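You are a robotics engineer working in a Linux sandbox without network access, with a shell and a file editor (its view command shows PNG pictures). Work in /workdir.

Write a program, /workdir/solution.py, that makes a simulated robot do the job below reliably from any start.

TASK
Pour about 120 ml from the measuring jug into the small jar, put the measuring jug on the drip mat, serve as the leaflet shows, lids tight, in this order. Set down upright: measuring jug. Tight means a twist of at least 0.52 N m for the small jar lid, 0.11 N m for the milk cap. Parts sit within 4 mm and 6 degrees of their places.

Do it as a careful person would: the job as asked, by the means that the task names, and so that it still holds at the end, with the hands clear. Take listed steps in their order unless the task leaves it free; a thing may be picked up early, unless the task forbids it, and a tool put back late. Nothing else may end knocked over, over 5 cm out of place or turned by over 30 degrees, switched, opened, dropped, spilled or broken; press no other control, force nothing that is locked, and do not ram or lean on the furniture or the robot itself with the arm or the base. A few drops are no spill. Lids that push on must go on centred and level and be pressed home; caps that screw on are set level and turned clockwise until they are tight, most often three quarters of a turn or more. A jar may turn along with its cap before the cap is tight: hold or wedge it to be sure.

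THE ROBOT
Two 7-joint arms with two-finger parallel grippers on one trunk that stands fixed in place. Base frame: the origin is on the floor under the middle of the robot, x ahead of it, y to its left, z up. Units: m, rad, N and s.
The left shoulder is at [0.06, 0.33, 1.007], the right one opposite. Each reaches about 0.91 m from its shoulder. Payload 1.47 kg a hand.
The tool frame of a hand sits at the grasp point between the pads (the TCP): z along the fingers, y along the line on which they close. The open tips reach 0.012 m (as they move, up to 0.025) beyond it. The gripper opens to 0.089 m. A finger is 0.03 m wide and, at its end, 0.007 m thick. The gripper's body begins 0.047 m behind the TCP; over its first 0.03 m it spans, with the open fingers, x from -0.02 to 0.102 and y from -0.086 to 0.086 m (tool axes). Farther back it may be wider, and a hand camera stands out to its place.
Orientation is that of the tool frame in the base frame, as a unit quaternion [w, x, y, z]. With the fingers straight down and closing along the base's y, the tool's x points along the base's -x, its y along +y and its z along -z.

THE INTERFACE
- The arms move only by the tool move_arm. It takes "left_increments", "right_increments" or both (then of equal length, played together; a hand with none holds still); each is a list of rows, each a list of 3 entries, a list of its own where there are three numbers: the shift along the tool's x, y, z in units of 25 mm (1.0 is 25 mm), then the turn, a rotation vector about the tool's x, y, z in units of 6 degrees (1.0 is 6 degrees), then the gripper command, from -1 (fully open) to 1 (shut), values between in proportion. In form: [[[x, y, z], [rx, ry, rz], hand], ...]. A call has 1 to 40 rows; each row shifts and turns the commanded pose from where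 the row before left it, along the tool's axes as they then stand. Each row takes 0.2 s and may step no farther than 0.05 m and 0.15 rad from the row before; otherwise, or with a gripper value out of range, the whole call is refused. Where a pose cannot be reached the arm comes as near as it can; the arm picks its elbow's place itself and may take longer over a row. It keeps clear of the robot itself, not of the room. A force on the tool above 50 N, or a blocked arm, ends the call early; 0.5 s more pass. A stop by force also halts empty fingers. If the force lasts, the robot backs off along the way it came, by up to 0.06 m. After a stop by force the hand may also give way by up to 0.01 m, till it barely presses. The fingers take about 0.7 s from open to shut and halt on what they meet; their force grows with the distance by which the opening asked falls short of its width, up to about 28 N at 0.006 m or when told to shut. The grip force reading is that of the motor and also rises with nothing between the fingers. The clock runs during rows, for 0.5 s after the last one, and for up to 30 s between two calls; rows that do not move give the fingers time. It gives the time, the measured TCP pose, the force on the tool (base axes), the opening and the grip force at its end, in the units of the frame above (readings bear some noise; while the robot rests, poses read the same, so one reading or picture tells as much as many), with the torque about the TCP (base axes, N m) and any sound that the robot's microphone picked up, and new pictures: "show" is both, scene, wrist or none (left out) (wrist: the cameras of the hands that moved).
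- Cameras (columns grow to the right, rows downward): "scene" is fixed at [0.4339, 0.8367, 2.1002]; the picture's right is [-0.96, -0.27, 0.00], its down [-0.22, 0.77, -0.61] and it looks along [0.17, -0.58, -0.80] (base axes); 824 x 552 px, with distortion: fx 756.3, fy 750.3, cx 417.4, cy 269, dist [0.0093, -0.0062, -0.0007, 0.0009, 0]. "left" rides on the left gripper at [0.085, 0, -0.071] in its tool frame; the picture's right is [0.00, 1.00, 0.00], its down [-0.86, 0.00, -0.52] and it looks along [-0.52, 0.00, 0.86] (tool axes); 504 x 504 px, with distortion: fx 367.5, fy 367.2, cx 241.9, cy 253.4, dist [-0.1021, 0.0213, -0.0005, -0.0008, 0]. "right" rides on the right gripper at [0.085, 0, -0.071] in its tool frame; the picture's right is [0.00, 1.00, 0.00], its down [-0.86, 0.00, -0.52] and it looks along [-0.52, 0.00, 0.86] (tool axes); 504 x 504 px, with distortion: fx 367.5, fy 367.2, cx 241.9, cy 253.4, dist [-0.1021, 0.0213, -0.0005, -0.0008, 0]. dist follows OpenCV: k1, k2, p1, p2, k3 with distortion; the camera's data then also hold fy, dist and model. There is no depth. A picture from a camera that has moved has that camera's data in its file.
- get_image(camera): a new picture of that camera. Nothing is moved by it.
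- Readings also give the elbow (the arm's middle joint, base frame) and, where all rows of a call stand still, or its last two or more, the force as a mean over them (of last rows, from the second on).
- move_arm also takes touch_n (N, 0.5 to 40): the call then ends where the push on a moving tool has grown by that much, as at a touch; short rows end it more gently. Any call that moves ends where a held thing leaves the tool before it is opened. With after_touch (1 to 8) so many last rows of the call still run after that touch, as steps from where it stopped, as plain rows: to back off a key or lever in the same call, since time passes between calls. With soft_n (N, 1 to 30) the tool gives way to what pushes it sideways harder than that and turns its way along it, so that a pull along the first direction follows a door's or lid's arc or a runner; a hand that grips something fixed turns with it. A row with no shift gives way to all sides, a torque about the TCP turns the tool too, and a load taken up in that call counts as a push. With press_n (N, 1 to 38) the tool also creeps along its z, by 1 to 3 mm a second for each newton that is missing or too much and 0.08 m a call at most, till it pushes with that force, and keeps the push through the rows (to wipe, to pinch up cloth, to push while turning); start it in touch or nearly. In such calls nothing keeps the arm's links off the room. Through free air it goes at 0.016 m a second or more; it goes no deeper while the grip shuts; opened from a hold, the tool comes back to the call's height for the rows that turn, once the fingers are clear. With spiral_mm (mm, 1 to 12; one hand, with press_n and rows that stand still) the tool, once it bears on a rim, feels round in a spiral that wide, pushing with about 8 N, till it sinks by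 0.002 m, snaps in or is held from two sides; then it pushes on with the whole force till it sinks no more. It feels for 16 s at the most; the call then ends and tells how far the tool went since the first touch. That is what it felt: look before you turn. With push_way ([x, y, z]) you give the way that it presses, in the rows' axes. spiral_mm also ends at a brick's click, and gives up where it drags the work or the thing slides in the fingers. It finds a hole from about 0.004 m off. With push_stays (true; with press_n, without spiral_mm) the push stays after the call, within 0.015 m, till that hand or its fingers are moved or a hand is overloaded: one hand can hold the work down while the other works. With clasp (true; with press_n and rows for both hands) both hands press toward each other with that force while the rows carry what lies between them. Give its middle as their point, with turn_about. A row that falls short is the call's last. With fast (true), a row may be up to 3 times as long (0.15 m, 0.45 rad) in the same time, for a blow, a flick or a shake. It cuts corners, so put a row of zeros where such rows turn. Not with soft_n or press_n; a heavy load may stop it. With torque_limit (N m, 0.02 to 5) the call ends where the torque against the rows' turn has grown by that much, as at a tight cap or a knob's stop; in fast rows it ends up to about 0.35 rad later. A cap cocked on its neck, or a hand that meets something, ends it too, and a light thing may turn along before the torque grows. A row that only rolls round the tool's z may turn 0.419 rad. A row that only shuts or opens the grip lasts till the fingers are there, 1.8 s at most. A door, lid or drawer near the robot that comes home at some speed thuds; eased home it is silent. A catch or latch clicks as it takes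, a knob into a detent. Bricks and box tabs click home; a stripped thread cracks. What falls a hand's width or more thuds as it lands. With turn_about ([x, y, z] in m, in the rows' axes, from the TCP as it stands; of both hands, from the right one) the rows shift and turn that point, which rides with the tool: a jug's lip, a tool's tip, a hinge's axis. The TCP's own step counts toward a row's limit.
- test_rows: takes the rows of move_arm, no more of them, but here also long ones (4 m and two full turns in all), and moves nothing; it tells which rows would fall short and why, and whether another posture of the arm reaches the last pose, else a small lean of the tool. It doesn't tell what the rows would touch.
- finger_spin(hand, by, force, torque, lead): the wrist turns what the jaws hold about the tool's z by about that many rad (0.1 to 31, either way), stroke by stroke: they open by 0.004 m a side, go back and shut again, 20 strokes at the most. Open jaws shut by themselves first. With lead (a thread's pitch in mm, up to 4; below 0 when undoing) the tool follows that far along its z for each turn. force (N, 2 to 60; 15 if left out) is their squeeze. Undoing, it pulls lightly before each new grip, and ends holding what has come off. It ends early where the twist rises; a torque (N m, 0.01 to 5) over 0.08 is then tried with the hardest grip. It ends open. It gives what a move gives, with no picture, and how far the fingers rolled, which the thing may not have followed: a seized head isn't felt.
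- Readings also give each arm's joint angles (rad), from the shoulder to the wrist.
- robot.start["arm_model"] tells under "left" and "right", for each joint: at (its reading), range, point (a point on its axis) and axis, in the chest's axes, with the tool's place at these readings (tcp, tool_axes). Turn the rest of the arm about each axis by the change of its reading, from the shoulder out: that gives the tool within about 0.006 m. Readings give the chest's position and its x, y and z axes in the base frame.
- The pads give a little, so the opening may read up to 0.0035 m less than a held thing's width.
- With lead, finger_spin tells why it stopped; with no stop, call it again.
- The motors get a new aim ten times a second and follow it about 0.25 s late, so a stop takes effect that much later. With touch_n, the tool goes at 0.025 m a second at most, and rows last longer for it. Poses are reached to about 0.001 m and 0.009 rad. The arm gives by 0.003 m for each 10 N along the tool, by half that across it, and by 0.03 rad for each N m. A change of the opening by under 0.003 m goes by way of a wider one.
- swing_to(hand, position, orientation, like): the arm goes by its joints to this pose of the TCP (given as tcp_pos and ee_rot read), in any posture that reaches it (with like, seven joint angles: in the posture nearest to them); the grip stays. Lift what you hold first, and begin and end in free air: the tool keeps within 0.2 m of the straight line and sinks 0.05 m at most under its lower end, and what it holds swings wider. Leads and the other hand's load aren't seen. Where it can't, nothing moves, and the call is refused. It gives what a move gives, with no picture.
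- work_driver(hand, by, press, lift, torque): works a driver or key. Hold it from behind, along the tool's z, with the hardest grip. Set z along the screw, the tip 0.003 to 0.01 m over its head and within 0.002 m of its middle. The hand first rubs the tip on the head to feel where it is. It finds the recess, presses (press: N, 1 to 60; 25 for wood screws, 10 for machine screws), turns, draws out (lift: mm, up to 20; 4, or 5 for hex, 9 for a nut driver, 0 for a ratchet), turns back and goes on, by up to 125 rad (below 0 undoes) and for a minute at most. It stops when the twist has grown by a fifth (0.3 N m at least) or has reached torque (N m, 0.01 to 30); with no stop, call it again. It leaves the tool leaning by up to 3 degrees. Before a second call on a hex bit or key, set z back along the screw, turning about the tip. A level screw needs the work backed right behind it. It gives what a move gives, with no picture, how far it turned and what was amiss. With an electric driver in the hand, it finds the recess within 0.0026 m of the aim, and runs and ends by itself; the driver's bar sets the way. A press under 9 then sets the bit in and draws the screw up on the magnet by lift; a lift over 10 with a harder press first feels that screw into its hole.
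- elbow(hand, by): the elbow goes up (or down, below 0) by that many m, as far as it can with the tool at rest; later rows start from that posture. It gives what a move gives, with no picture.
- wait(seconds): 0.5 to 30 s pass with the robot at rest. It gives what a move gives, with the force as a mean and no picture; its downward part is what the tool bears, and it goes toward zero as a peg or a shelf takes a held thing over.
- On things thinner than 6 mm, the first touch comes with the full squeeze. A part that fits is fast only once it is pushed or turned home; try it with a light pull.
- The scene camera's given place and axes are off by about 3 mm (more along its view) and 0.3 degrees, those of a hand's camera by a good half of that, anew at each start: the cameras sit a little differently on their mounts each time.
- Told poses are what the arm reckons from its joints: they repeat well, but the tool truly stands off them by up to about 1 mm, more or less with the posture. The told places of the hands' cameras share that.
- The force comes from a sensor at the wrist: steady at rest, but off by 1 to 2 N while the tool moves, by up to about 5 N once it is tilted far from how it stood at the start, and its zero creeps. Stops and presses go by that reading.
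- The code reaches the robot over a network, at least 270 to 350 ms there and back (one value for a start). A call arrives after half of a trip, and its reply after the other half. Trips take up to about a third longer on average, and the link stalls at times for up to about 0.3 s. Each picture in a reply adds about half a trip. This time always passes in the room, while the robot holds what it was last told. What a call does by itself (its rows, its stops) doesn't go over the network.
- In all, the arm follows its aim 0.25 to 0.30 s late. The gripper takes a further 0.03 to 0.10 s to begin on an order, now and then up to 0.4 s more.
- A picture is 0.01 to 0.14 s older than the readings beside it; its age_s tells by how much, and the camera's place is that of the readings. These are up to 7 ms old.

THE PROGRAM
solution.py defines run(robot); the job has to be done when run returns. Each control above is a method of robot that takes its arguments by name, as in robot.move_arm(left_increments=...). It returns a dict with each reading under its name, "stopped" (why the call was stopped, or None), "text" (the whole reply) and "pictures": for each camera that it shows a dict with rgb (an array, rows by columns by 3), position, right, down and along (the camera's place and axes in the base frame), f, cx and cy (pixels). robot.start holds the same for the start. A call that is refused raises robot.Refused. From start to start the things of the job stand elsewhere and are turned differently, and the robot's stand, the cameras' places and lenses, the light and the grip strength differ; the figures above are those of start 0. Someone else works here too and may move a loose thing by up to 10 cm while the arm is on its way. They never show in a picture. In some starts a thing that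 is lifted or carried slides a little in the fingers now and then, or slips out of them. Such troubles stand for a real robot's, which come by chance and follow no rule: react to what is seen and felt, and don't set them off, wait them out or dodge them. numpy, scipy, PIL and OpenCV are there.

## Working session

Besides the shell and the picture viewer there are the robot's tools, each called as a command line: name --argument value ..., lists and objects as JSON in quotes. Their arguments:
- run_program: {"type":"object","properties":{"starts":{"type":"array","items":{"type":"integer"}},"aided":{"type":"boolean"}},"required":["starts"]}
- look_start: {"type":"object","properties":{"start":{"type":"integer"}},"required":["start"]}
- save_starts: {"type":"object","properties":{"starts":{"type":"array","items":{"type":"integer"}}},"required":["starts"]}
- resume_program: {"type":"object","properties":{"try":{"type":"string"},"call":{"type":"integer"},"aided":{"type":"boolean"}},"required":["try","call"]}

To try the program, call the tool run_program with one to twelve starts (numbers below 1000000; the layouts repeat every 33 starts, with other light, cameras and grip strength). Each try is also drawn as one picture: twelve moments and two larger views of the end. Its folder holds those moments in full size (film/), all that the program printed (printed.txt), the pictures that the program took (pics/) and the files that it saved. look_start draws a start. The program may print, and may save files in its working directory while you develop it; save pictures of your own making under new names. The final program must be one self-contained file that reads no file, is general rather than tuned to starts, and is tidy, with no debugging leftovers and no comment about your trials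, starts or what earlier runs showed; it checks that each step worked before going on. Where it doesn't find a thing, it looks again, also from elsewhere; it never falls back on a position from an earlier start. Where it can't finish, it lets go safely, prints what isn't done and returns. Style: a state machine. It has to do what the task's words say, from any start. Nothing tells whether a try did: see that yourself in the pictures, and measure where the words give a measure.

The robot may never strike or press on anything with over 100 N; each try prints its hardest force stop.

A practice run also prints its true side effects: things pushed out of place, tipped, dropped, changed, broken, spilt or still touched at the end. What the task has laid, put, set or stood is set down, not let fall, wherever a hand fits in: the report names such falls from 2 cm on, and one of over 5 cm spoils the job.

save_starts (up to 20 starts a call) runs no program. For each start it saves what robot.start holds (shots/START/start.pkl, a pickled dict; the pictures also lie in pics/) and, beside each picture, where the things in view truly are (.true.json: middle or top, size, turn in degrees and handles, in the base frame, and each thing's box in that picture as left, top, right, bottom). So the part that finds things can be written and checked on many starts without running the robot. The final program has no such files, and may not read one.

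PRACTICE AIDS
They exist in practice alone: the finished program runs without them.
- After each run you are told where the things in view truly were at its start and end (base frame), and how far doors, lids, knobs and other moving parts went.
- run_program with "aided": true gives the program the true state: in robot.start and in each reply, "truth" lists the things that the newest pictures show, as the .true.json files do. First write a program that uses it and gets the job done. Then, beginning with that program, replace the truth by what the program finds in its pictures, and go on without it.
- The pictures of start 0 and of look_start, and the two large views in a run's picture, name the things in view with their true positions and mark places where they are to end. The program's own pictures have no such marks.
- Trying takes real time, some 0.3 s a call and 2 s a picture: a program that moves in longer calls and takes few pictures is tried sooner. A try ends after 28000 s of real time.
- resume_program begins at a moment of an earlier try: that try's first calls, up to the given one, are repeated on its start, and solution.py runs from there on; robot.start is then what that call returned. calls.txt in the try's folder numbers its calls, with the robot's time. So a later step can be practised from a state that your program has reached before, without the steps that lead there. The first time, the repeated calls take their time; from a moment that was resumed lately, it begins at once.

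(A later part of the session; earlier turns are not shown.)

```bash
cd /workdir && cat src/00_head.py src/10_geometry.py src/20_model.py
```

```text
"""Pours a coffee order into the small jar and serves it on the board as the leaflet shows.

The file is built up in layers: geometry, the arms' model, motion, vision, and the state machine of the job.
Lengths are in metres, poses are 4 x 4 matrices in the base frame, and joint angles are in radians;
all other angles are in degrees.
"""
import itertools

import cv2
import numpy as np
from scipy.spatial.transform import Rotation


# ----------------------------------------------------------------------------------------------- geometry

X, Y, Z = np.eye(3)
COUNTER = 0.900


def norm(v):
    return np.linalg.norm(v, axis=-1)


def unit(v):
    return v / np.maximum(norm(v), 1e-12)[..., None]


def wrap(angle):
    return (angle + 180) % 360 - 180


def direction(heading):
    a = np.radians(heading)
    return np.stack([np.cos(a), np.sin(a), np.zeros_like(a)], -1)


def heading_of(v):
    return np.degrees(np.arctan2(v[..., 1], v[..., 0]))


def lean_of(pose):
    """Angle between a pose's z and the vertical."""
    return np.degrees(np.arccos(np.clip(pose[..., 2, 2], -1, 1)))


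def spin(rotation_vector):
    return Rotation.from_rotvec(rotation_vector).as_matrix()


def frame(position=(0, 0, 0), yaw=0.0):
    pose = np.eye(4)
    c, s = np.cos(np.radians(yaw)), np.sin(np.radians(yaw))
    pose[:2, :2] = [[c, -s], [s, c]]
    pose[:3, 3] = position
    return pose


def inverse(pose):
    return np.linalg.inv(pose)


def origin(pose):
    return pose[..., :3, 3].copy()


def yaw_of(pose):
    return heading_of(pose[..., :3, 0])


def apply(pose, points):
    """Points of a frame (or of a stack of frames) in that frame's parent."""
    points = np.asarray(points, float)
    offset = pose[..., :3, 3] if points.ndim == 1 else pose[..., None, :3, 3]
    return points @ np.swapaxes(pose[..., :3, :3], -1, -2) + offset


def shifted(pose, by):
    moved = pose.copy()
    moved[..., :3, 3] += by
    return moved


def turned(pose, axis, angle, about=None):
    about = origin(pose) if about is None else about
    turn = np.eye(4)
    turn[:3, :3] = spin(unit(np.asarray(axis, float)) * np.radians(angle))
    turn[:3, 3] = about - turn[:3, :3] @ about
    return turn @ pose


def tool_pose(position, heading, pitch):
    """The fingers point along heading, pitch below the level. Beyond 90 the camera is underneath."""
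    c, s = np.cos(np.radians(pitch)), np.sin(np.radians(pitch))
    pose = frame(position, heading)
    pose[:3, :3] = pose[:3, :3] @ [[s, 0, c], [0, -1, 0], [c, 0, -s]]
    return pose


def backed(pose, distance):
    return shifted(pose, -distance * pose[..., :3, 2])


def turn_between(a, b):
    """Rotation vector, in a's axes, that takes pose a to pose b."""
    return Rotation.from_matrix(np.swapaxes(a[..., :3, :3], -1, -2) @ b[..., :3, :3]).as_rotvec()


def blend(a, b, share):
    pose = shifted(a, share * (origin(b) - origin(a)))
    pose[..., :3, :3] = a[..., :3, :3] @ spin(share * turn_between(a, b))
    return pose


def steps_between(a, b, step, turn):
    return int(np.ceil(max(np.max(norm(origin(b) - origin(a))) / step, np.max(norm(turn_between(a, b))) / turn, 1)))


def densify(strokes, step=0.02, turn=0.14):
    """Strokes (count, key poses, 4, 4) with poses filled in between their key poses."""
    poses = [strokes[:, 0]]
    for k in range(1, strokes.shape[1]):
        a, b = strokes[:, k - 1], strokes[:, k]
        count = steps_between(a, b, step, turn)
        poses += [blend(a, b, (i + 1) / count) for i in range(count)]
    return np.stack(poses, 1)


def block(centre, half_x, half_y, low, high, yaw=0.0, rounding=0.0):
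    """An obstacle: an upright box whose upright edges may be rounded."""
    return (centre[0], centre[1], half_x, half_y, low, high, yaw, rounding)


def post(centre, radius, low, high):
    return block(centre, radius, radius, low, high, 0.0, radius)


def distance_to(blocks, points, horizon=0.12):
    """Distance from each point to the nearest block, up to the horizon."""
    x, y, z = np.ascontiguousarray(points.reshape(-1, 3).T)
    nearest = np.full(len(x), horizon)
    for cx, cy, half_x, half_y, low, high, yaw, rounding in blocks:
        c, s = np.cos(np.radians(yaw)), np.sin(np.radians(yaw))
        near = np.flatnonzero((z < high + horizon)
                              & (abs(x - cx) < abs(c) * half_x + abs(s) * half_y + horizon)
                              & (abs(y - cy) < abs(s) * half_x + abs(c) * half_y + horizon))
        dx, dy = x[near] - cx, y[near] - cy
        a, b = abs(c * dx + s * dy) - half_x + rounding, abs(c * dy - s * dx) - half_y + rounding
        flat = np.hypot(np.maximum(a, 0), np.maximum(b, 0)) + np.minimum(np.maximum(a, b), 0) - rounding
        up = np.maximum(z[near] - high, low - z[near])
        gap = np.hypot(np.maximum(flat, 0), np.maximum(up, 0)) + np.minimum(np.maximum(flat, up), 0)
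        nearest[near] = np.minimum(nearest[near], gap)
    return nearest.reshape(points.shape[:-1])


# ----------------------------------------------------------------------------------------- the arms' model

OPEN = 0.089
LINK_OFFSETS = np.array([[0, 0, 0], [0, 0, 0], [0, 0, 0.293], [0.0525, 0, 0], [-0.0775, 0, 0.3425], [0, 0, 0],
                         [-0.076, 0, 0.097], [0, 0, 0.150]])
TOOL = 7
ELBOW_STRAIGHT = 0.40
# Capsules round the left arm (the right one is its mirror image): link, one end, other end, radius.
ARM_CAPSULES = [
    (0, (0, 0, -0.11), (0, 0, 0), 0.055), (1, (0, -0.085, 0), (0, -0.08, 0.11), 0.05),
    (2, (0, 0, -0.18), (0, 0, -0.06), 0.05), (3, (0, -0.005, 0), (0, 0.085, 0), 0.05),
    (3, (-0.06, 0.07, 0.06), (-0.0775, 0, 0.11), 0.047), (4, (0, 0, -0.19), (0, 0, -0.14), 0.046),
    (4, (0, 0.04, -0.1), (0, 0.07, -0.06), 0.035), (4, (0, 0.07, -0.03), (0, 0.06, 0), 0.04),
    (5, (0, 0.025, 0), (0, -0.012, 0), 0.044), (5, (-0.038, 0, 0), (-0.038, 0, 0), 0.04),
    (5, (-0.076, 0, 0), (-0.076, 0, 0.075), 0.043)]
PALM_BALLS = [(0, 0, -0.14, 0.04), (0, 0, -0.11, 0.038), (0, -0.025, -0.072, 0.027), (0, 0.025, -0.072, 0.027),
              (0.09, 0, -0.083, 0.02), (0.06, 0, -0.11, 0.012), (-0.055, 0, -0.115, 0.018), (-0.055, 0, -0.09, 0.018),
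              (0, 0.05, -0.135, 0.012), (0, -0.05, -0.135, 0.012)]
# Balls round one finger: across it, out from its pad, back from its tip, radius.
FINGER_BALLS = [(x, 0.004, back, 0.0045) for x in (-0.011, 0, 0.011) for back in (0.0045, 0.015)] + [
    (-0.009, 0.007, 0.028, 0.0075), (0.009, 0.007, 0.028, 0.0075), (-0.006, 0.018, 0.042, 0.012),
    (0.006, 0.018, 0.042, 0.012), (0, 0.03, 0.058, 0.012)]
ARM_MARGIN, PALM_MARGIN, FINGER_MARGIN, BODY_MARGIN = 0.008, 0.004, 0.0005, 0.012


def tip_reach(width):
    """How far the finger tips stand beyond the TCP at an opening."""
    return np.sqrt(0.055 ** 2 - (width / 2 - 0.009) ** 2) - 0.030


def hand_balls(widths):
    """Balls (x, y, z, radius, softness) round the gripper at each of some openings, in the tool frame."""
    balls = [(x, y, z, r + PALM_MARGIN, 0.008) for x, y, z, r in PALM_BALLS]
    for width, side in itertools.product(widths, (-1, 1)):
        balls += [(x, side * (width / 2 + out), tip_reach(width) - back, r + FINGER_MARGIN, 0.003)
                  for x, out, back, r in FINGER_BALLS]
    return np.array(balls)


def joint_turns(angles, about_y):
    c, s = np.cos(angles), np.sin(angles)
    i, j, fixed = (2, 0, 1) if about_y else (0, 1, 2)
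    turns = np.zeros(np.shape(angles) + (3, 3))
    turns[..., i, i], turns[..., i, j], turns[..., j, i], turns[..., j, j] = c, -s, s, c
    turns[..., fixed, fixed] = 1
    return turns


class ArmModel:
    """Kinematics and outline of one arm; all methods work on stacks of postures or poses."""

    def __init__(self, description, chest):
        self.shoulder = np.array(description["point"][0]) + chest
        self.side = np.sign(self.shoulder[1])
        self.low, self.high = np.array(description["range"]).T
        self.sense = np.where(np.arange(7) % 2, 1, -self.side)
        links, balls = [], []
        for link, a, b, radius in ARM_CAPSULES:
            for x, y, z in np.linspace(a, b, 1 + int(np.ceil(norm(np.subtract(a, b)) / radius))):
                links.append(link)
                balls.append((x, y * self.side, z, radius + ARM_MARGIN, 0.015))
        self.links, self.balls = np.array(links), np.array(balls)

    def frames(self, postures):
        """Poses of the seven links and of the tool."""
        postures = np.asarray(postures)
        frames = np.zeros(postures.shape[:-1] + (8, 4, 4))
        axes, position = np.eye(3), self.shoulder
        for i, offset in enumerate(LINK_OFFSETS):
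            position = position + axes @ offset
            axes = axes * [-1, -1, 1] if i == TOOL else axes @ joint_turns(postures[..., i] * self.sense[i], i % 2)
            frames[..., i, :3, :3], frames[..., i, :3, 3] = axes, position
        frames[..., 3, 3] = 1
        return frames

    def tool(self, postures):
        return self.frames(postures)[..., TOOL, :, :]

    def centres(self, postures, hand):
        """Centres of the arm's balls, followed by those of the hand's."""
        frames = self.frames(postures)
        parts = [apply(frames[..., link, :, :], self.balls[self.links == link, :3]) for link in np.unique(self.links)]
        return np.concatenate(parts + [apply(frames[..., TOOL, :, :], hand[:, :3])], -2)

    def solve(self, poses):
        """The postures that reach each pose, sampled by their last joint, and the number of the pose of each."""
        last = np.arange(-2.94, 2.95, 0.06)
        owner, last = np.repeat(np.arange(len(poses)), len(last)), np.tile(last, len(poses))
        sixth = (poses[owner, :3, :3] * [-1, -1, 1]) @ joint_turns(-last, False)
        reach = origin(poses)[owner] - sixth @ (LINK_OFFSETS[6] + LINK_OFFSETS[7]) - self.shoulder
        upper, fore = LINK_OFFSETS[2] + LINK_OFFSETS[3], LINK_OFFSETS[4]
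        cosine = (norm(reach) ** 2 - upper @ upper - fore @ fore) / (2 * norm(upper) * norm(fore))
        elbow = ELBOW_STRAIGHT + np.arccos(np.clip(cosine, -1, 1))
        bent, line, hinge = unit(upper + joint_turns(elbow, True) @ fore), unit(reach), sixth[:, :, 1]
        along = np.sum(hinge * line, 1)
        across = hinge - along[:, None] * line
        swivel = -along / np.tan(elbow - np.arctan2(bent[:, 0], bent[:, 2])) / np.maximum(norm(across), 1e-9)
        keep = (abs(cosine) < 1) & (abs(swivel) < 1)
        owner, last, sixth, elbow, bent, line, across, swivel = (
            v[keep] for v in (owner, last, sixth, elbow, bent, line, unit(across), swivel[:, None]))
        postures = []
        for elbow_side, shoulder_side in itertools.product((1, -1), repeat=2):
            out = swivel * across + elbow_side * np.sqrt(1 - swivel ** 2) * np.cross(line, across)
            third = np.stack([out, np.cross(line, out), line], 2) @ np.stack([np.cross(Y, bent), Y + 0 * bent, bent], 1)
            wrist = np.swapaxes(third @ joint_turns(elbow, True), 1, 2) @ sixth
            signed = shoulder_side * third
            postures.append(self.sense * np.stack([
                np.arctan2(signed[:, 1, 2], signed[:, 0, 2]), shoulder_side * np.arccos(np.clip(third[:, 2, 2], -1, 1)),
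                np.arctan2(signed[:, 2, 1], -signed[:, 2, 0]), elbow, np.arctan2(-wrist[:, 0, 1], wrist[:, 1, 1]),
                np.arctan2(-wrist[:, 2, 0], wrist[:, 2, 2]), last], 1))
        postures, owner = np.concatenate(postures), np.tile(owner, 4)
        keep = np.isfinite(self.strain(postures))
        return postures[keep], owner[keep]

    def track(self, postures, paths):
        """The postures that the arm takes by itself along paths of poses; NaN where it falls short."""
        trail = []
        for k in range(paths.shape[1]):
            before = postures
            for _ in range(3):
                frames = self.frames(postures)
                tool = frames[:, TOOL]
                axes = np.where((np.arange(7) % 2)[:, None], frames[:, :7, :3, 1], -self.side * frames[:, :7, :3, 2])
                rates = np.concatenate([np.cross(axes, origin(tool)[:, None] - origin(frames[:, :7])), axes], 2)
                twist = (tool[:, :3, :3] @ turn_between(tool, paths[:, k])[..., None])[..., 0]
                miss = np.concatenate([origin(paths[:, k]) - origin(tool), twist], 1)
                gram = np.swapaxes(rates, 1, 2) @ rates + 1e-6 * np.eye(6)
                postures = postures + np.clip((rates @ np.linalg.solve(gram, miss[..., None]))[..., 0], -0.5, 0.5)
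            lost = (norm(miss) > 0.002) | (abs(postures - before).max(1) > 0.45)
            trail.append(np.where(lost[:, None], np.nan, postures))
        return np.stack(trail, 1)

    def strain(self, postures):
        """How awkward postures are; infinite at a joint's end or with the elbow straight."""
        room = np.minimum(postures - self.low, self.high - postures)
        bend = postures[..., 3] - ELBOW_STRAIGHT
        cost = (np.exp(-room / 0.15).sum(-1) + 3 * np.exp(-bend / 0.2)
                + np.maximum(abs(postures[..., 0] - 0.3) - 1.2, 0) + np.maximum(abs(postures[..., 2]) - 1.3, 0)
                + 0.3 * np.maximum(abs(postures[..., 4]) - 1.6, 0) + 0.5 * np.maximum(0.3 - postures[..., 5], 0))
        return np.where((room.min(-1) > 0.08) & (bend > 0.17), cost, np.inf)
```

```bash
cd /workdir && cat src/30_motion.py dev/room0.py dev/exp.py
```

```text
# ------------------------------------------------------------------------------------------------- motion

class Setback(Exception):
    """A step did not work out; the state machine looks again and has another go."""


class Failure(Exception):
    """The job cannot be finished."""


class Plan:
    """One of several offered strokes, with the postures at its two ends and its cost."""

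    def __init__(self, index, stroke, first, last, cost):
        self.index, self.stroke, self.first, self.last, self.cost = index, stroke, first, last, cost


class Arm:
    """Plans and makes the moves of one arm so that it stays clear of the room and of the other arm."""

    def __init__(self, robot, name, readings):
        self.robot, self.name, self.readings = robot, name, readings
        self.model = ArmModel(robot.start["arm_model"][name], robot.start["chest position"][2] * Z)
        self.other = None
        self.opening = OPEN
        self.load = np.zeros((0, 5))
        self.random = np.random.default_rng(0)

    def reading(self, what):
        return np.array(self.readings[f"{self.name}_{what}"], float)

    @property
    def posture(self):
        return self.reading("joint angles")

    @property
    def width(self):
        return float(self.reading("width"))

    @property
    def pose(self):
        pose = frame(self.reading("tcp_pos"))
        pose[:3, :3] = Rotation.from_quat(np.roll(self.reading("ee_rot"), -1)).as_matrix()
        return pose

    def hand(self):
        """Balls round the gripper as it is now and round what it holds."""
        return np.concatenate([hand_balls([self.width]), self.load])

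    def outline(self, posture=None, hand=None):
        """Centres and radii of all balls round this arm."""
        hand = self.hand() if hand is None else hand
        centres = self.model.centres(self.posture if posture is None else posture, hand)
        return centres, np.concatenate([self.model.balls, hand])[:, 3]

    # Planning

    def gaps(self, postures, hand, blocks, other=None):
        """Free distance of every ball in each posture from the room, the other arm and the arm itself."""
        centres, radii = self.outline(postures, hand)
        gaps = distance_to(blocks, centres) - radii
        far_centres, far_radii = self.other.outline() if other is None else other
        squared = (centres ** 2).sum(-1)[..., None] + (far_centres ** 2).sum(-1) - 2 * centres @ far_centres.T
        gaps = np.minimum(gaps, (np.sqrt(abs(squared)) - far_radii).min(-1) - radii - BODY_MARGIN)
        links = np.concatenate([self.model.links, np.full(len(hand), TOOL)])
        for outer, inner in ((links >= 5, links <= 2), (links == TOOL, (links == 3) | (links == 4))):
            outer = outer & (radii > 0.012)
            apart = norm(centres[..., outer, None, :] - centres[..., None, inner, :]) - radii[inner]
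            gaps[..., outer] = np.minimum(gaps[..., outer], apart.min(-1) - radii[outer] + ARM_MARGIN)
        return gaps

    @staticmethod
    def crowding(gaps, balls):
        """Cost of being near to things; infinite on contact."""
        cost = np.sqrt(np.exp(-2 * np.maximum(gaps, 0) / balls[:, 4]).sum(-1))
        return np.where(gaps.min(-1) > 0, 3 * cost, np.inf)

    def effort(self, postures, hand, blocks, other=None):
        balls = np.concatenate([self.model.balls, hand])
        return self.model.strain(postures) + self.crowding(self.gaps(postures, hand, blocks, other), balls)

    def rate(self, strokes, hand, blocks, costs=0.0, other=None, near=None, breadth=60):
        """Plans for those of the strokes (lists of key poses) that the arm can make, the best first."""
        strokes = np.array(strokes)
        if not len(strokes):
            return []
        near = self.posture if near is None else near
        paths = densify(strokes)
        costs = np.zeros(len(strokes)) + costs
        first_guess = costs + self.crowding(distance_to(blocks, apply(paths, hand[:, :3])) - hand[:, 3], hand).max(1)
        free = np.flatnonzero(np.isfinite(first_guess))
        postures, owner = self.model.solve(strokes[free, -1])
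        owner = free[owner]
        score = first_guess[owner] + self.model.strain(postures) + 0.15 * norm(postures - near)
        postures, owner = self.shortlist(postures, owner, score, breadth, 30)
        score = costs[owner] + self.effort(postures, hand, blocks, other) + 0.15 * norm(postures - near)
        postures, owner = self.shortlist(postures, owner, score, breadth, 4)
        if not len(owner):
            return []
        trails = self.model.track(postures, paths[owner, ::-1])[:, ::-1]
        whole = np.isfinite(self.model.strain(trails)).all(1)
        trails, owner = trails[whole], owner[whole]
        score = costs[owner] + self.effort(trails, hand, blocks, other).max(1) + 0.15 * norm(trails[:, 0] - near)
        plans = {}
        for i in np.argsort(score):
            if np.isfinite(score[i]) and owner[i] not in plans:
                plans[owner[i]] = Plan(owner[i], strokes[owner[i]], trails[i, 0], trails[i, -1], score[i])
        return list(plans.values())

    @staticmethod
    def shortlist(postures, owner, score, owners, each):
        """The best few clearly different postures of each of the best owners."""
        order = np.argsort(score)
        order = order[np.isfinite(score[order])]
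        cells = np.column_stack([owner[order], np.round(postures[order][:, [0, 2, 4]] / 0.45)])
        order = order[np.sort(np.unique(cells, axis=0, return_index=True)[1])]
        best = list(dict.fromkeys(owner[order]))[:owners]
        keep = np.array([i for number in best for i in order[owner[order] == number][:each]], int)
        return postures[keep], owner[keep]

    def swing_costs(self, starts, ends, blocks, floor, upright):
        """Cost of straight joint moves; infinite where one is not clear or tips the load too far."""
        hand = self.hand()
        span = abs(ends - starts).max(-1)
        shares = np.linspace(0, 1, int(np.clip(span.max() / 0.04, 12, 60)))[None, :, None]
        postures = starts[:, None] * (1 - shares) + ends[:, None] * shares
        tools = self.model.tool(postures)
        places = origin(tools)
        straying = norm(places - places[:, :1] * (1 - shares) - places[:, -1:] * shares).max(1)
        sinking = np.minimum(places[:, 0, 2], places[:, -1, 2]) - places[..., 2].min(1)
        good = (straying < 0.15) & (sinking < 0.035)
        if upright:
            axis, limit = upright
            good &= (tools[..., 2, :3] @ axis).min(1) > np.cos(np.radians(limit))
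        costs = np.full(len(span), np.inf)
        balls = np.concatenate([self.model.balls, hand])
        crowding = self.crowding((self.gaps(postures[good], hand, blocks) - floor) / 2, balls)
        costs[good] = 1 + span[good] + 2 * crowding.mean(1) + crowding.max(1)
        return costs

    def route(self, goal, blocks, upright=None):
        """Postures to swing through to the goal, or None. upright: an axis of the tool, and how far it may lean."""
        start, hand = self.posture, self.hand()
        ends = np.array([start, goal])
        floor = np.minimum(self.gaps(ends, hand, blocks).min(0) - 0.001, 0)
        direct = self.swing_costs(ends[:1], ends[1:], blocks, floor, upright)[0]
        if direct < self.swing_costs(ends, ends, blocks, floor, None).max() + abs(goal - start).max() + 0.7:
            return [goal]
        for count in (24, 70):
            stops = self.stopovers(start, goal, count, upright is None)
            stops = stops[np.isfinite(self.effort(stops, hand, blocks))]
            if not len(stops):
                continue
            out = self.swing_costs(start + 0 * stops, stops, blocks, floor, upright)
            home = self.swing_costs(stops, goal + 0 * stops, blocks, floor, upright)
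            if np.isfinite(min(direct, (out + home).min())):
                return [goal] if direct < (out + home).min() else [stops[np.argmin(out + home)], goal]
            pairs = np.array([(i, j) for i in np.argsort(out)[:12] for j in np.argsort(home)[:12]
                              if np.isfinite(out[i] + home[j])], int).reshape(-1, 2)
            if len(pairs):
                i, j = pairs.T
                total = out[i] + self.swing_costs(stops[i], stops[j], blocks, floor, upright) + home[j]
                if np.isfinite(total.min()):
                    return [*stops[pairs[np.argmin(total)]], goal]
        return None

    def stopovers(self, start, goal, count, may_tip):
        """Postures that hold the tool somewhere above the way between two postures."""
        a, b = self.model.tool(np.array([start, goal]))
        shares = np.clip(self.random.uniform(-0.15, 1.15, count), 0, 1)
        between = start + shares[:, None] * (goal - start)
        poses = np.array([blend(a, b, share) for share in shares])
        swung = self.model.tool(between)
        for i, pose in enumerate(poses):
            turn = swung[i, :3, :3] @ pose[:3, :3].T
            if not may_tip:
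                turn = spin(Z * np.arctan2(turn[1, 0] - turn[0, 1], turn[0, 0] + turn[1, 1]))
            pose[:3, :3] = turn @ pose[:3, :3]
        poses = shifted(poses, self.random.uniform([-0.12, -0.08, 0.02], [0.06, 0.08, 0.22], (count, 3)))
        postures, owner = self.model.solve(poses)
        return self.shortlist(postures, owner, norm(postures - between[owner]), count, 1)[0]

    # Moving

    def call(self, control, **arguments):
        reply = getattr(self.robot, control)(**arguments)
        self.readings.update(reply)
        return reply

    def travel(self, goal, blocks, upright=None):
        """Swings to a posture; tells whether there was a way."""
        if abs(goal - self.posture).max() < 0.02:
            return True
        stops = self.route(goal, blocks, upright)
        for posture in stops or []:
            pose = self.model.tool(posture)
            quaternion = np.roll(Rotation.from_matrix(pose[:3, :3]).as_quat(), 1)
            try:
                reply = self.call("swing_to", hand=self.name, position=origin(pose).tolist(),
                                  orientation=quaternion.tolist(), like=posture.tolist())
            except self.robot.Refused:
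                return False
            if reply["stopped"]:
                raise Setback(f"the {self.name} arm was stopped on its way: {reply['stopped']}")
        return stops is not None

    def command(self):
        return float(np.clip(1 - 2 * self.opening / OPEN, -1, 1))

    def play(self, rows, **options):
        """Plays rows; returns the last reply."""
        for first in range(0, len(rows), 40):
            reply = self.call("move_arm", **{f"{self.name}_increments": rows[first:first + 40]}, **options)
            if reply["stopped"]:
                break
        return reply

    def rows_through(self, poses, step, turn):
        rows, at = [], self.pose
        for pose in poses:
            count = steps_between(at, pose, step, turn)
            shift, twist = (origin(pose) - origin(at)) / count, turn_between(at, pose) / count
            for i in range(count):
                axes = at[:3, :3] @ spin(twist * i)
                rows.append([(shift @ axes / 0.025).tolist(), (np.degrees(twist) / 6).tolist(), self.command()])
            at = pose
        return rows

    def probe(self, *poses, step=0.02, turn=0.12, **options):
        """Moves the tool in straight lines through poses; the move may be stopped on the way."""
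        return self.play(self.rows_through(poses, step, turn), **options)

    def move(self, *poses, **options):
        """A straight move that has to run to its end."""
        reply = self.probe(*poses, **options)
        if reply["stopped"]:
            raise Setback(f"the {self.name} hand was stopped: {reply['stopped']}")
        return reply

    def stay(self, rows=1, **options):
        return self.play([[[0, 0, 0], [0, 0, 0], self.command()]] * rows, **options)

    def grip(self, opening, **options):
        self.opening = opening
        return self.stay(**options)

ROOM=[((.02,-.605),(.45,-.30),0.9,1.012),((.08,-.56),(.45,-.335),1.012,1.18),((.3,-.6),(.5,-.3),1.0,1.26),((-.02,-.525),(.1,-.37),1.115,1.155),((.0,-.375),(.02,-.325),.94,.99),
((.115,.26),(.38,.48),.9,1.1),((.09,.26),(.40,.48),1.1,1.40),((.325,-.19),(.5,.19),.9,1.2),((.45,-2),(1,2),.9,2),((-.07,.55),(.45,1.2),.9,1.03),((.15,.5),(.45,1.2),.9,1.22),((-.1,-1),(.45,-.6),.9,.94),((-.295,-2),(1,2),0,.9)]
def room(B):
    out=[block((B[0]+(a[0]+b[0])/2,B[1]+(a[1]+b[1])/2),(b[0]-a[0])/2,(b[1]-a[1])/2,lo,hi) for a,b,lo,hi in ROOM]
    return out+[post((-.105,0),.04,.7,2),block((0,0),.2,.45,.6,.74)]
def tblocks(TT,skip=()):
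    out=[]
    for n,t in TT.items():
        if 'size' in t and n not in skip and n not in('leaflet','waffle iron'):
            out.append(block(t['centre'],t['size'][0]/2,t['size'][1]/2,t['foot_top_z'][0],t['foot_top_z'][1] if n!='garnish holder' else .908,t['yaw'],min(t['size'][:2])/2 if n not in('serving board','garnish holder','drip mat') else 0))
    return out
import os,pickle,time
np.set_printoptions(precision=4,suppress=True,linewidth=170)
def startno(): return int(os.getcwd().split('start')[-1].split('_')[0])
class E:
    def __init__(s,robot,B):
        s.r=robot; s.rd=dict(robot.start); s.L=Arm(robot,'left',s.rd); s.R=Arm(robot,'right',s.rd); s.L.other=s.R; s.R.other=s.L
        s.T={t['name']:t for t in robot.start['truth']}; s.B=np.array([*B,.926])
        s.T['serving board']=dict(centre=[*B,.913],size=[.3,.116,.026],yaw=-90,foot_top_z=[.9,.926])
    def bl(s,*skip): return room(s.B)+tblocks(s.T,skip)
    def c(s,n): return np.array(s.T[n]['centre'])
    def hole(s,u,v): return s.B+[v/1000,-u/1000,0]
    def say(s,a,tag,r=None):
        r=r or s.rd; h=a.name
        print(tag,*[f"{r.get(h+'_'+k)}" for k in('tcp_pos','force','moment','width')],f"yaw={yaw_of(a.pose):.1f} t={r['time_s']}",(r['stopped'] or '')[:150],{k:v for k,v in r.items() if not k.startswith(('left','right','chest','time_s','stop','text','pictures','truth','scene','arm_model'))} if r is not s.rd else '')
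    def tr(s,cam,*names):
        r=s.r.get_image(camera=cam); N={t['name']:t for t in r['truth']}; s.T.update(N)
        for n in names: t=N.get(n); print('   TRUE',n,t and (t['centre'],t['yaw'],t['tilt']))
    def reach(s,a,S,w,skip=(),costs=0.,up=None):
        t=time.time();P=a.rate(S,hand_balls(w),s.bl(*skip),costs)
        for p in P[:4]:
            if a.travel(p.first,s.bl(*(skip if len(a.load) else ())),up):
                print('reach',p.index,round(p.cost,2),'dq',abs(a.posture-p.first).max().round(3),'err',((origin(a.pose)-origin(p.stroke[0]))*1000).round(1),'t',s.rd['time_s']); return p
        raise Exception('no plan %d'%len(P))
    def pick(s,a,pt,w,skip,H,PI,size,lift=.06):
        O=[(h,p) for h in H for p in PI]
        p=s.reach(a,[[backed(tool_pose(pt,*o),.07),tool_pose(pt,*o)] for o in O],[w],skip)
        a.opening=w; a.move(p.stroke[0]); s.tr(a.name); a.move(p.stroke[1]); s.say(a,'grip',a.grip(0)); g=a.pose
        a.load=np.array([[*apply(inverse(g),pt-Z*size[0]),size[1],.01]])
        s.say(a,'lift',a.move(shifted(g,Z*lift))); return O[p.index]
    def hover(s,a,pt,pitch,H,skip,h=.03):
        p=s.reach(a,[[tool_pose(pt+Z*.06,x,pitch),tool_pose(pt,x,pitch)] for x in H],[a.width],skip,up=(a.pose[2,:3],25))
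        a.move(shifted(p.stroke[1],Z*h)); a.move(shifted(p.stroke[1],Z*h)); s.tr(a.name,*skip); return p.stroke[1]
    def turn(s,a,deg,n,**k):
        r=a.play([[[0,0,0],[0,0,deg/n/6],a.command()]]*n,**k); s.say(a,f'turn{deg}',r); return r
ALL=range(0,360,20)
JAR=('small jar','small jar lid')
def run(robot):
    n=startno()
    if n==11:
        e=E(robot,(.565,.18)); L=e.L
        e.reach(e.R,[[tool_pose([.3,-.55,1.2],-40,90)]],[OPEN])
        e.pick(L,e.c('small jar lid')+Z*.012,.085,JAR,ALL,[90],(.06,.06))
        g=e.hover(L,e.hole(-90,0)+Z*.11,90,[30],JAR,.008)
        e.say(L,'down',L.probe(shifted(g,-Z*.025),touch_n=5)); e.tr('left','small jar lid','serving board')
        e.say(L,'spiral',L.stay(3,press_n=8,spiral_mm=4)); e.tr('left','small jar lid')
        e.turn(L,-15,10,press_n=15); e.say(L,'press',L.stay(10,press_n=38,push_stays=True)); e.turn(L,-15,10,press_n=38,push_stays=True); e.tr('left',*JAR,'serving board')
        for i in range(4):
            e.say(L,'side',L.play([[[0,.06,0],[0,0,0],1]],press_n=38,push_stays=True)); e.turn(L,-10,5,press_n=38,push_stays=True)
        e.tr('left',*JAR,'serving board')
    if n==44:
        e=E(robot,(.565,.18)); L=e.L; R=e.R
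        e.reach(R,[[tool_pose([.3,-.55,1.2],-40,90)]],[OPEN])
        c=e.c('small jar lid')+Z*.012
        e.pick(L,c,.085,JAR,[100],[90],(.06,.06),.005); e.turn(L,84,8); L.probe(shifted(L.pose,-Z*.01),touch_n=4); L.grip(.085); L.load=L.load[:0]
        e.tr('left',*JAR); y=e.T['small jar']['yaw']; c=e.c('small jar lid'); H=c+direction(y)*.055; H[2]=.957
        p=e.reach(R,[[backed(tool_pose(H,y+180,pi),.06),tool_pose(H,y+180,pi)] for pi in (25,30,35,40)]+[[backed(tool_pose(H,y,pi),.06),tool_pose(H,y,pi)] for pi in (125,130,135)],[.04],JAR)
        R.grip(.04); e.tr('right'); R.move(p.stroke[1]); e.say(R,'hold',R.grip(0)); e.tr('right'); L.grip(0)
        for i in range(6): e.turn(L,-2,1)
        e.turn(L,-10,2); e.turn(L,-20,3); e.turn(L,-40,3); e.turn(L,-40,3); e.tr('right',*JAR)
        for k in range(4):
            r=L.probe(shifted(L.pose,Z*.004),touch_n=4); e.say(L,'pull',r)
            if not r['stopped'] and abs(L.reading('force')[2])<2: break
            L.grip(.08); L.move(tool_pose(c+Z*(.013+k*.001),yaw_of(L.pose),90)); e.turn(L,120,6); L.grip(0); e.turn(L,-120,8); e.tr('right',*JAR)
        L.move(shifted(L.pose,Z*.02)); e.tr('right',*JAR); e.turn(L,-20,2)
        e.say(L,'set',L.probe(shifted(L.pose,-Z*.04),touch_n=4)); e.tr('right',*JAR)
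        for k in range(5):
            r=e.turn(L,140,12,press_n=5,torque_limit=.25); e.tr('right',*JAR)
            if r['stopped']: break
            L.grip(.08); e.turn(L,-140,7); L.grip(0)
        for i in range(14): e.turn(L,3,1)
        e.tr('right',*JAR); e.say(R,'holder')
    if n==15:
        e=E(robot,(.615,.13)); L=e.L; N='little milk bottle'
        e.reach(e.R,[[tool_pose([.3,-.55,1.2],-40,90)]],[OPEN])
        e.pick(L,e.c(N)+Z*.018,.06,[N],ALL,[80],(.02,.045))
        g=e.hover(L,e.hole(4.7,15.6)+Z*.055,80,ALL,[N],.008)
        e.say(L,'down',L.probe(shifted(g,-Z*.025),touch_n=4)); e.say(L,'spiral',L.stay(3,press_n=8,spiral_mm=4,push_way=(-L.pose[2,:3]).tolist()))
        L.grip(.06); L.load=L.load[:0]; L.move(shifted(L.pose,Z*.08)); e.tr('left',N)
        M='milk cap'; e.pick(L,e.c(M)+Z*.02,.05,[M],ALL,[90],(.02,.02))
        g=e.hover(L,e.c(N)+Z*(.037+.027),90,[90],[M],.008)
        e.say(L,'set',L.probe(shifted(g,-Z*.02),touch_n=4)); e.tr('left',N,M)
        for k in range(10):
            if k==5: L.grip(.05); e.turn(L,-250,12); L.grip(0)
            r=e.turn(L,50,6,press_n=12,push_stays=True); e.tr('left',N,M)
        for f in (18,24,30): e.turn(L,10,8,press_n=f,push_stays=True); e.tr('left',N,M)
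    if n==48:
        e=E(robot,(.615,.13)); L=e.L; N='syrup vial'
        e.pick(L,e.c(N)+Z*.02,.05,[N],ALL,[65],(.02,.04))
        g=e.hover(L,e.hole(65.7,19.6+2.5)+Z*.051,65,ALL,[N],.008)
        e.say(L,'down',L.probe(shifted(g,-Z*.025),touch_n=3)); e.say(L,'spiral',L.stay(3,press_n=5,spiral_mm=5,push_way=(-L.pose[2,:3]).tolist())); e.tr('left',N)
        L.grip(.05); L.load=L.load[:0]; L.move(shifted(L.pose,Z*.08)); e.tr('left',N)
        M='vial cork'; e.pick(L,e.c(M)+Z*.024,.045,[M],ALL,[90],(.02,.02))
        g=e.hover(L,e.c(N)+Z*(.031+.034),90,ALL,[M],.008)
        e.say(L,'set',L.probe(shifted(g,-Z*.02),touch_n=3)); e.tr('left',N,M)
        for k in range(7): e.say(L,'push',L.play([[[0,0,.06],[0,0,0],1]]))
        e.tr('left',N,M); L.move(shifted(L.pose,Z*.012)); e.tr('left',N,M)
    if n==81:
        e=E(robot,(.615,.13)); R=e.R
        for N,uv,zg,sk in (('steel straw',(122,34),1.05,[]),('wooden stirrer',(122,-20),1.045,[])):
            c=e.c(N); c[2]=zg
            e.pick(R,c,.03,[N],ALL,[50],(.08,.06),.05)
            g=e.hover(R,e.hole(*uv)+Z*(zg-.908),50,ALL,[N],.008)
            e.say(R,'down',R.probe(shifted(g,-Z*.03),touch_n=3)); e.say(R,'spiral',R.stay(3,press_n=4,spiral_mm=4,push_way=(-R.pose[2,:3]).tolist())); e.tr('right',N)
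            R.grip(.035); R.load=R.load[:0]; R.move(backed(R.pose,.07)); e.tr('right',N)
        e.reach(e.R,[[tool_pose([.3,-.45,1.2],-10,70)]],[OPEN])
        L=e.L; N='order tag'; e.T[N]['size'][1]=.005; y=e.T[N]['yaw']
        h,pi=e.pick(L,e.c(N)+Z*.028,.025,[N],[y,y+180],[80,100],(.03,.035))
        g=e.hover(L,e.hole(40,-40.3)+Z*.051,pi,[h-y-90],[N],.008)
        e.say(L,'down',L.probe(shifted(g,-Z*.03),touch_n=3)); e.say(L,'spiral',L.stay(3,press_n=6,spiral_mm=4,push_way=(-L.pose[2,:3]).tolist())); e.tr('left',N)
        L.grip(.03); L.move(backed(L.pose,.07)); e.tr('left',N)
    if n==23:
        e=E(robot,(.665,.23)); L=e.L; N='measuring jug'; c=e.c(N)-.016*direction(e.T[N]['yaw']); c[2]=.975
        h,pi=e.pick(L,c-direction(-6)*.006,OPEN,[N],[-6],[25],(.02,.07),.06); e.tr('left',N)
        L.move(tool_pose([.68,.44,1.05],-60,25)); e.tr('left',N); e.tr('scene')
```

View /workdir/start0/pics/000_scene.png

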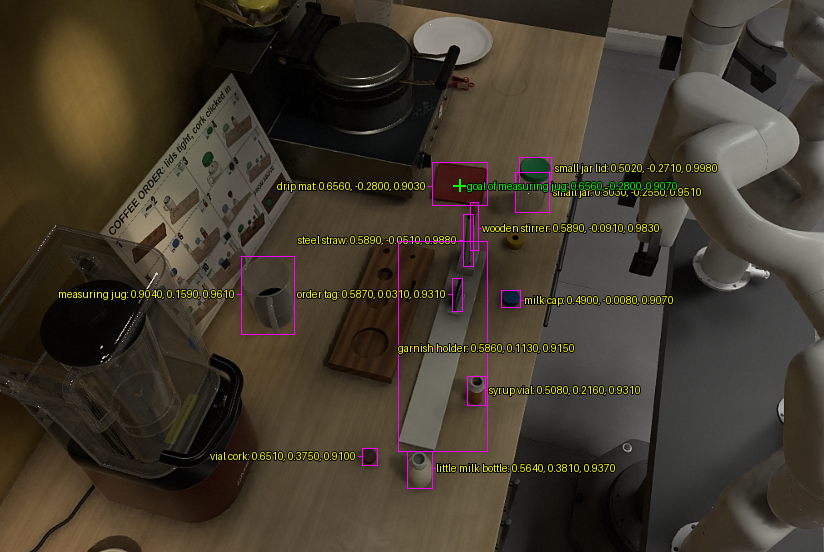

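```bash
cd /workdir && head -20 runs/007_start15/printed.txt | cut -c1-260; ls runs/007_start15 runs/007_start15/pics | head -60; cat dev/pic.py dev/mont.py tmp/tr.py; nproc; free -g
```

```text
reach 0 0.68 dq 0.004 err [-0.5  0.1 -0.6] t 3.9
reach 11 0.46 dq 0.019 err [-0.1 -0.  -0. ] t 6.2
grip [0.4087, 0.326, 0.9549] [0.1, 0.0, 0.0] [-0.02, 0.01, 0.04] 0.0 yaw=-140.0 t=11.1  {}
lift [0.4091, 0.3265, 1.0151] [0.1, 0.0, -0.3] [-0.01, 0.02, 0.02] 0.0 yaw=-140.0 t=12.5  {}
reach 14 0.52 dq 0.034 err [-0.4  0.8 -0.1] t 15.6
   TRUE little milk bottle ([0.411, 0.385, 0.937], 118.0, 0)
down [0.6305, 0.1251, 0.9557] [-0.1, 0.3, 0.1] [-0.04, -0.03, 0.02] 0.0 yaw=-80.2 t=21.5  {}
spiral [0.63, 0.1228, 0.9383] [5.6, 3.4, 7.6] [0.08, -0.11, -0.01] 0.0 yaw=-80.0 t=40.0  {'the left tool went since the first touch': [-0.0007, -0.0015, 0.0]}
   TRUE little milk bottle ([0.411, 0.385, 0.937], 118.0, 0)
reach 2 3.71 dq 0.121 err [-0.2  0.2 -0.7] t 54.0
grip [0.4295, -0.0278, 0.9269] [-0.1, 0.1, 0.0] [-0.01, -0.02, 0.01] 0.0335 yaw=40.0 t=59.2  {}
lift [0.4294, -0.0272, 0.9863] [0.0, 0.2, -0.6] [-0.03, -0.01, 0.01] 0.0335 yaw=40.1 t=60.6  {}
reach 0 3.29 dq 0.052 err [ 0.5 -0.9 -0.3] t 64.5
   TRUE milk cap ([0.411, 0.385, 0.989], 59.0, 0)
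set [0.4106, 0.3848, 0.9944] [-0.3, 0.0, 0.9] [-0.02, 0.01, 0.01] 0.0335 yaw=90.2 t=70.0 stopped in row 2 (left hand): the force on the tool changed by as much as was asked; the commanded pose now lies on the row's line, as far along as th {}
   TRUE little milk bottle ([0.411, 0.384, 0.937], 117.0, 0)
   TRUE milk cap ([0.411, 0.384, 0.975], 59.0, 0)
turn50 [0.4119, 0.3847, 0.9941] [-3.4, -0.9, 11.2] [-0.02, 0.18, 0.03] 0.0335 yaw=40.1 t=72.5  {}
   TRUE little milk bottle ([0.411, 0.384, 0.937], 116.0, 0)
   TRUE milk cap ([0.412, 0.384, 0.974], 9.0, 0)
runs/007_start15:
calls.txt
film
film.png
pics
printed.txt
solution.py

runs/007_start15/pics:
000_left.json
000_left.png
000_right.json
000_right.png
000_scene.json
000_scene.png
005_left.json
005_left.png
014_left.json
014_left.png
021_left.json
021_left.png
026_left.json
026_left.png
036_left.json
036_left.png
039_left.json
039_left.png
041_left.json
041_left.png
044_left.json
044_left.png
046_left.json
046_left.png
048_left.json
048_left.png
051_left.json
051_left.png
057_left.json
057_left.png
060_left.json
060_left.png
062_left.json
062_left.png
065_left.json
065_left.png
067_left.json
067_left.png
070_left.json
070_left.png
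072_left.json
072_left.png
075_left.json
075_left.png
import json,cv2,numpy as np
def load(f):
    f=f.replace('.png','')
    d=json.load(open(f+'.json')); d={k:(np.array(v) if isinstance(v,list) else v) for k,v in d.items()}
    d['rgb']=cv2.imread(f+'.png')[:,:,::-1].copy(); return d
def proj(c,P):
    P=np.asarray(P,float); d=P-c['position']; z=d@c['along']; x=d@c['right']/z; y=d@c['down']/z
    k1,k2,p1,p2,k3=c['dist']; r=x*x+y*y; f=1+k1*r+k2*r*r
    return np.stack([c['f']*(x*f+2*p1*x*y+p2*(r+2*x*x))+c['cx'],c['fy']*(y*f+p1*(r+2*y*y)+2*p2*x*y)+c['cy']],-1)
def rect(c,o,u,v,ur,vr,s=4,g=0.7,grid=10):
    # u to the right, v up; ranges in mm
    U,V=np.meshgrid(np.arange(ur[0],ur[1],1/s),np.arange(vr[1],vr[0],-1/s))
    P=np.array(o)+U[...,None]*np.array(u)/1000+V[...,None]*np.array(v)/1000
    m=proj(c,P).astype(np.float32)
    im=cv2.remap(c['rgb'][:,:,::-1].copy(),m[...,0],m[...,1],cv2.INTER_CUBIC); im=(255*(im/255.)**g).astype(np.uint8)
    for a in range(-500,500,grid):
        for b in range(-500,500,grid):
            cv2.circle(im,(int((a-ur[0])*s),int((vr[1]-b)*s)),1 if a and b else 2,(0,255,255),-1)
        if a%(2*grid)==0:
            cv2.putText(im,str(a),(int((a-ur[0])*s)-8,12),0,.35,(0,255,0)); cv2.putText(im,str(a),(0,int((vr[1]-a)*s)+4),0,.35,(0,255,0))
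    return im
#!/usr/bin/env python3
import sys,cv2,numpy as np
# mont.py out cols scale gamma files...
out,cols,sc,g=sys.argv[1],int(sys.argv[2]),float(sys.argv[3]),float(sys.argv[4])
ims=[]
for f in sys.argv[5:]:
    crop=None
    if ':' in f: f,c=f.split(':'); crop=list(map(int,c.split(',')))
    i=cv2.imread(f)
    if crop: i=i[crop[1]:crop[3],crop[0]:crop[2]]
    i=cv2.resize(i,None,fx=sc,fy=sc,interpolation=cv2.INTER_CUBIC if sc>1 else cv2.INTER_AREA)
    i=(255*(i/255.)**g).astype(np.uint8)
    cv2.putText(i,f.split('/')[-1][:-4],(3,14),0,0.45,(0,255,255),1)
    ims.append(i)
H=max(i.shape[0] for i in ims);W=max(i.shape[1] for i in ims)
ims=[np.pad(i,((0,H-i.shape[0]),(0,W-i.shape[1]),(0,0))) for i in ims]
while len(ims)%cols: ims.append(ims[0]*0)
cv2.imwrite(out,np.vstack([np.hstack(ims[i:i+cols]) for i in range(0,len(ims),cols)]))
import json
def truth(i):
    T={}
    for c in ['scene','left','right']:
        for t in json.load(open(f'/workdir/shots/{i}/pics/000_{c}.true.json'))['things']: T[t['name']]=t
    return T
2
               total        used        free      shared  buff/cache   available
Mem:               3           0           3           0           0           3
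Swap:              0           0           0
```

```bash
cd /workdir && for s in 11 15 23 44 48 81; do ls runs/007_start$s/pics/*.png | xargs -n1 basename | tr '\n' ' '; echo; done; python3 dev/mont.py tmp/m.png 3 1 0.8 runs/007_start15/pics/{005,026,036}_left.png $(ls runs/007_start48/pics/*left.png | sed -n '2p;3p;6p;7p') $(ls runs/007_start11/pics/*left.png | sed -n '2p;3p')
```

```text
000_left.png 000_right.png 000_scene.png 005_left.png 015_left.png 018_left.png 021_left.png 026_left.png 037_left.png 
000_left.png 000_right.png 000_scene.png 005_left.png 014_left.png 021_left.png 026_left.png 036_left.png 039_left.png 041_left.png 044_left.png 046_left.png 048_left.png 051_left.png 057_left.png 060_left.png 062_left.png 065_left.png 067_left.png 070_left.png 072_left.png 075_left.png 
000_left.png 000_right.png 000_scene.png 005_left.png 010_left.png 013_left.png 014_scene.png 
000_left.png 000_right.png 000_scene.png 005_left.png 014_left.png 
000_left.png 000_right.png 000_scene.png 003_left.png 012_left.png 016_left.png 019_left.png 023_left.png 032_left.png 034_left.png 044_left.png 046_left.png 
000_left.png 000_right.png 000_scene.png 004_right.png 013_right.png 018_right.png 021_right.png 025_right.png 033_right.png 038_right.png 041_right.png 046_left.png 
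```

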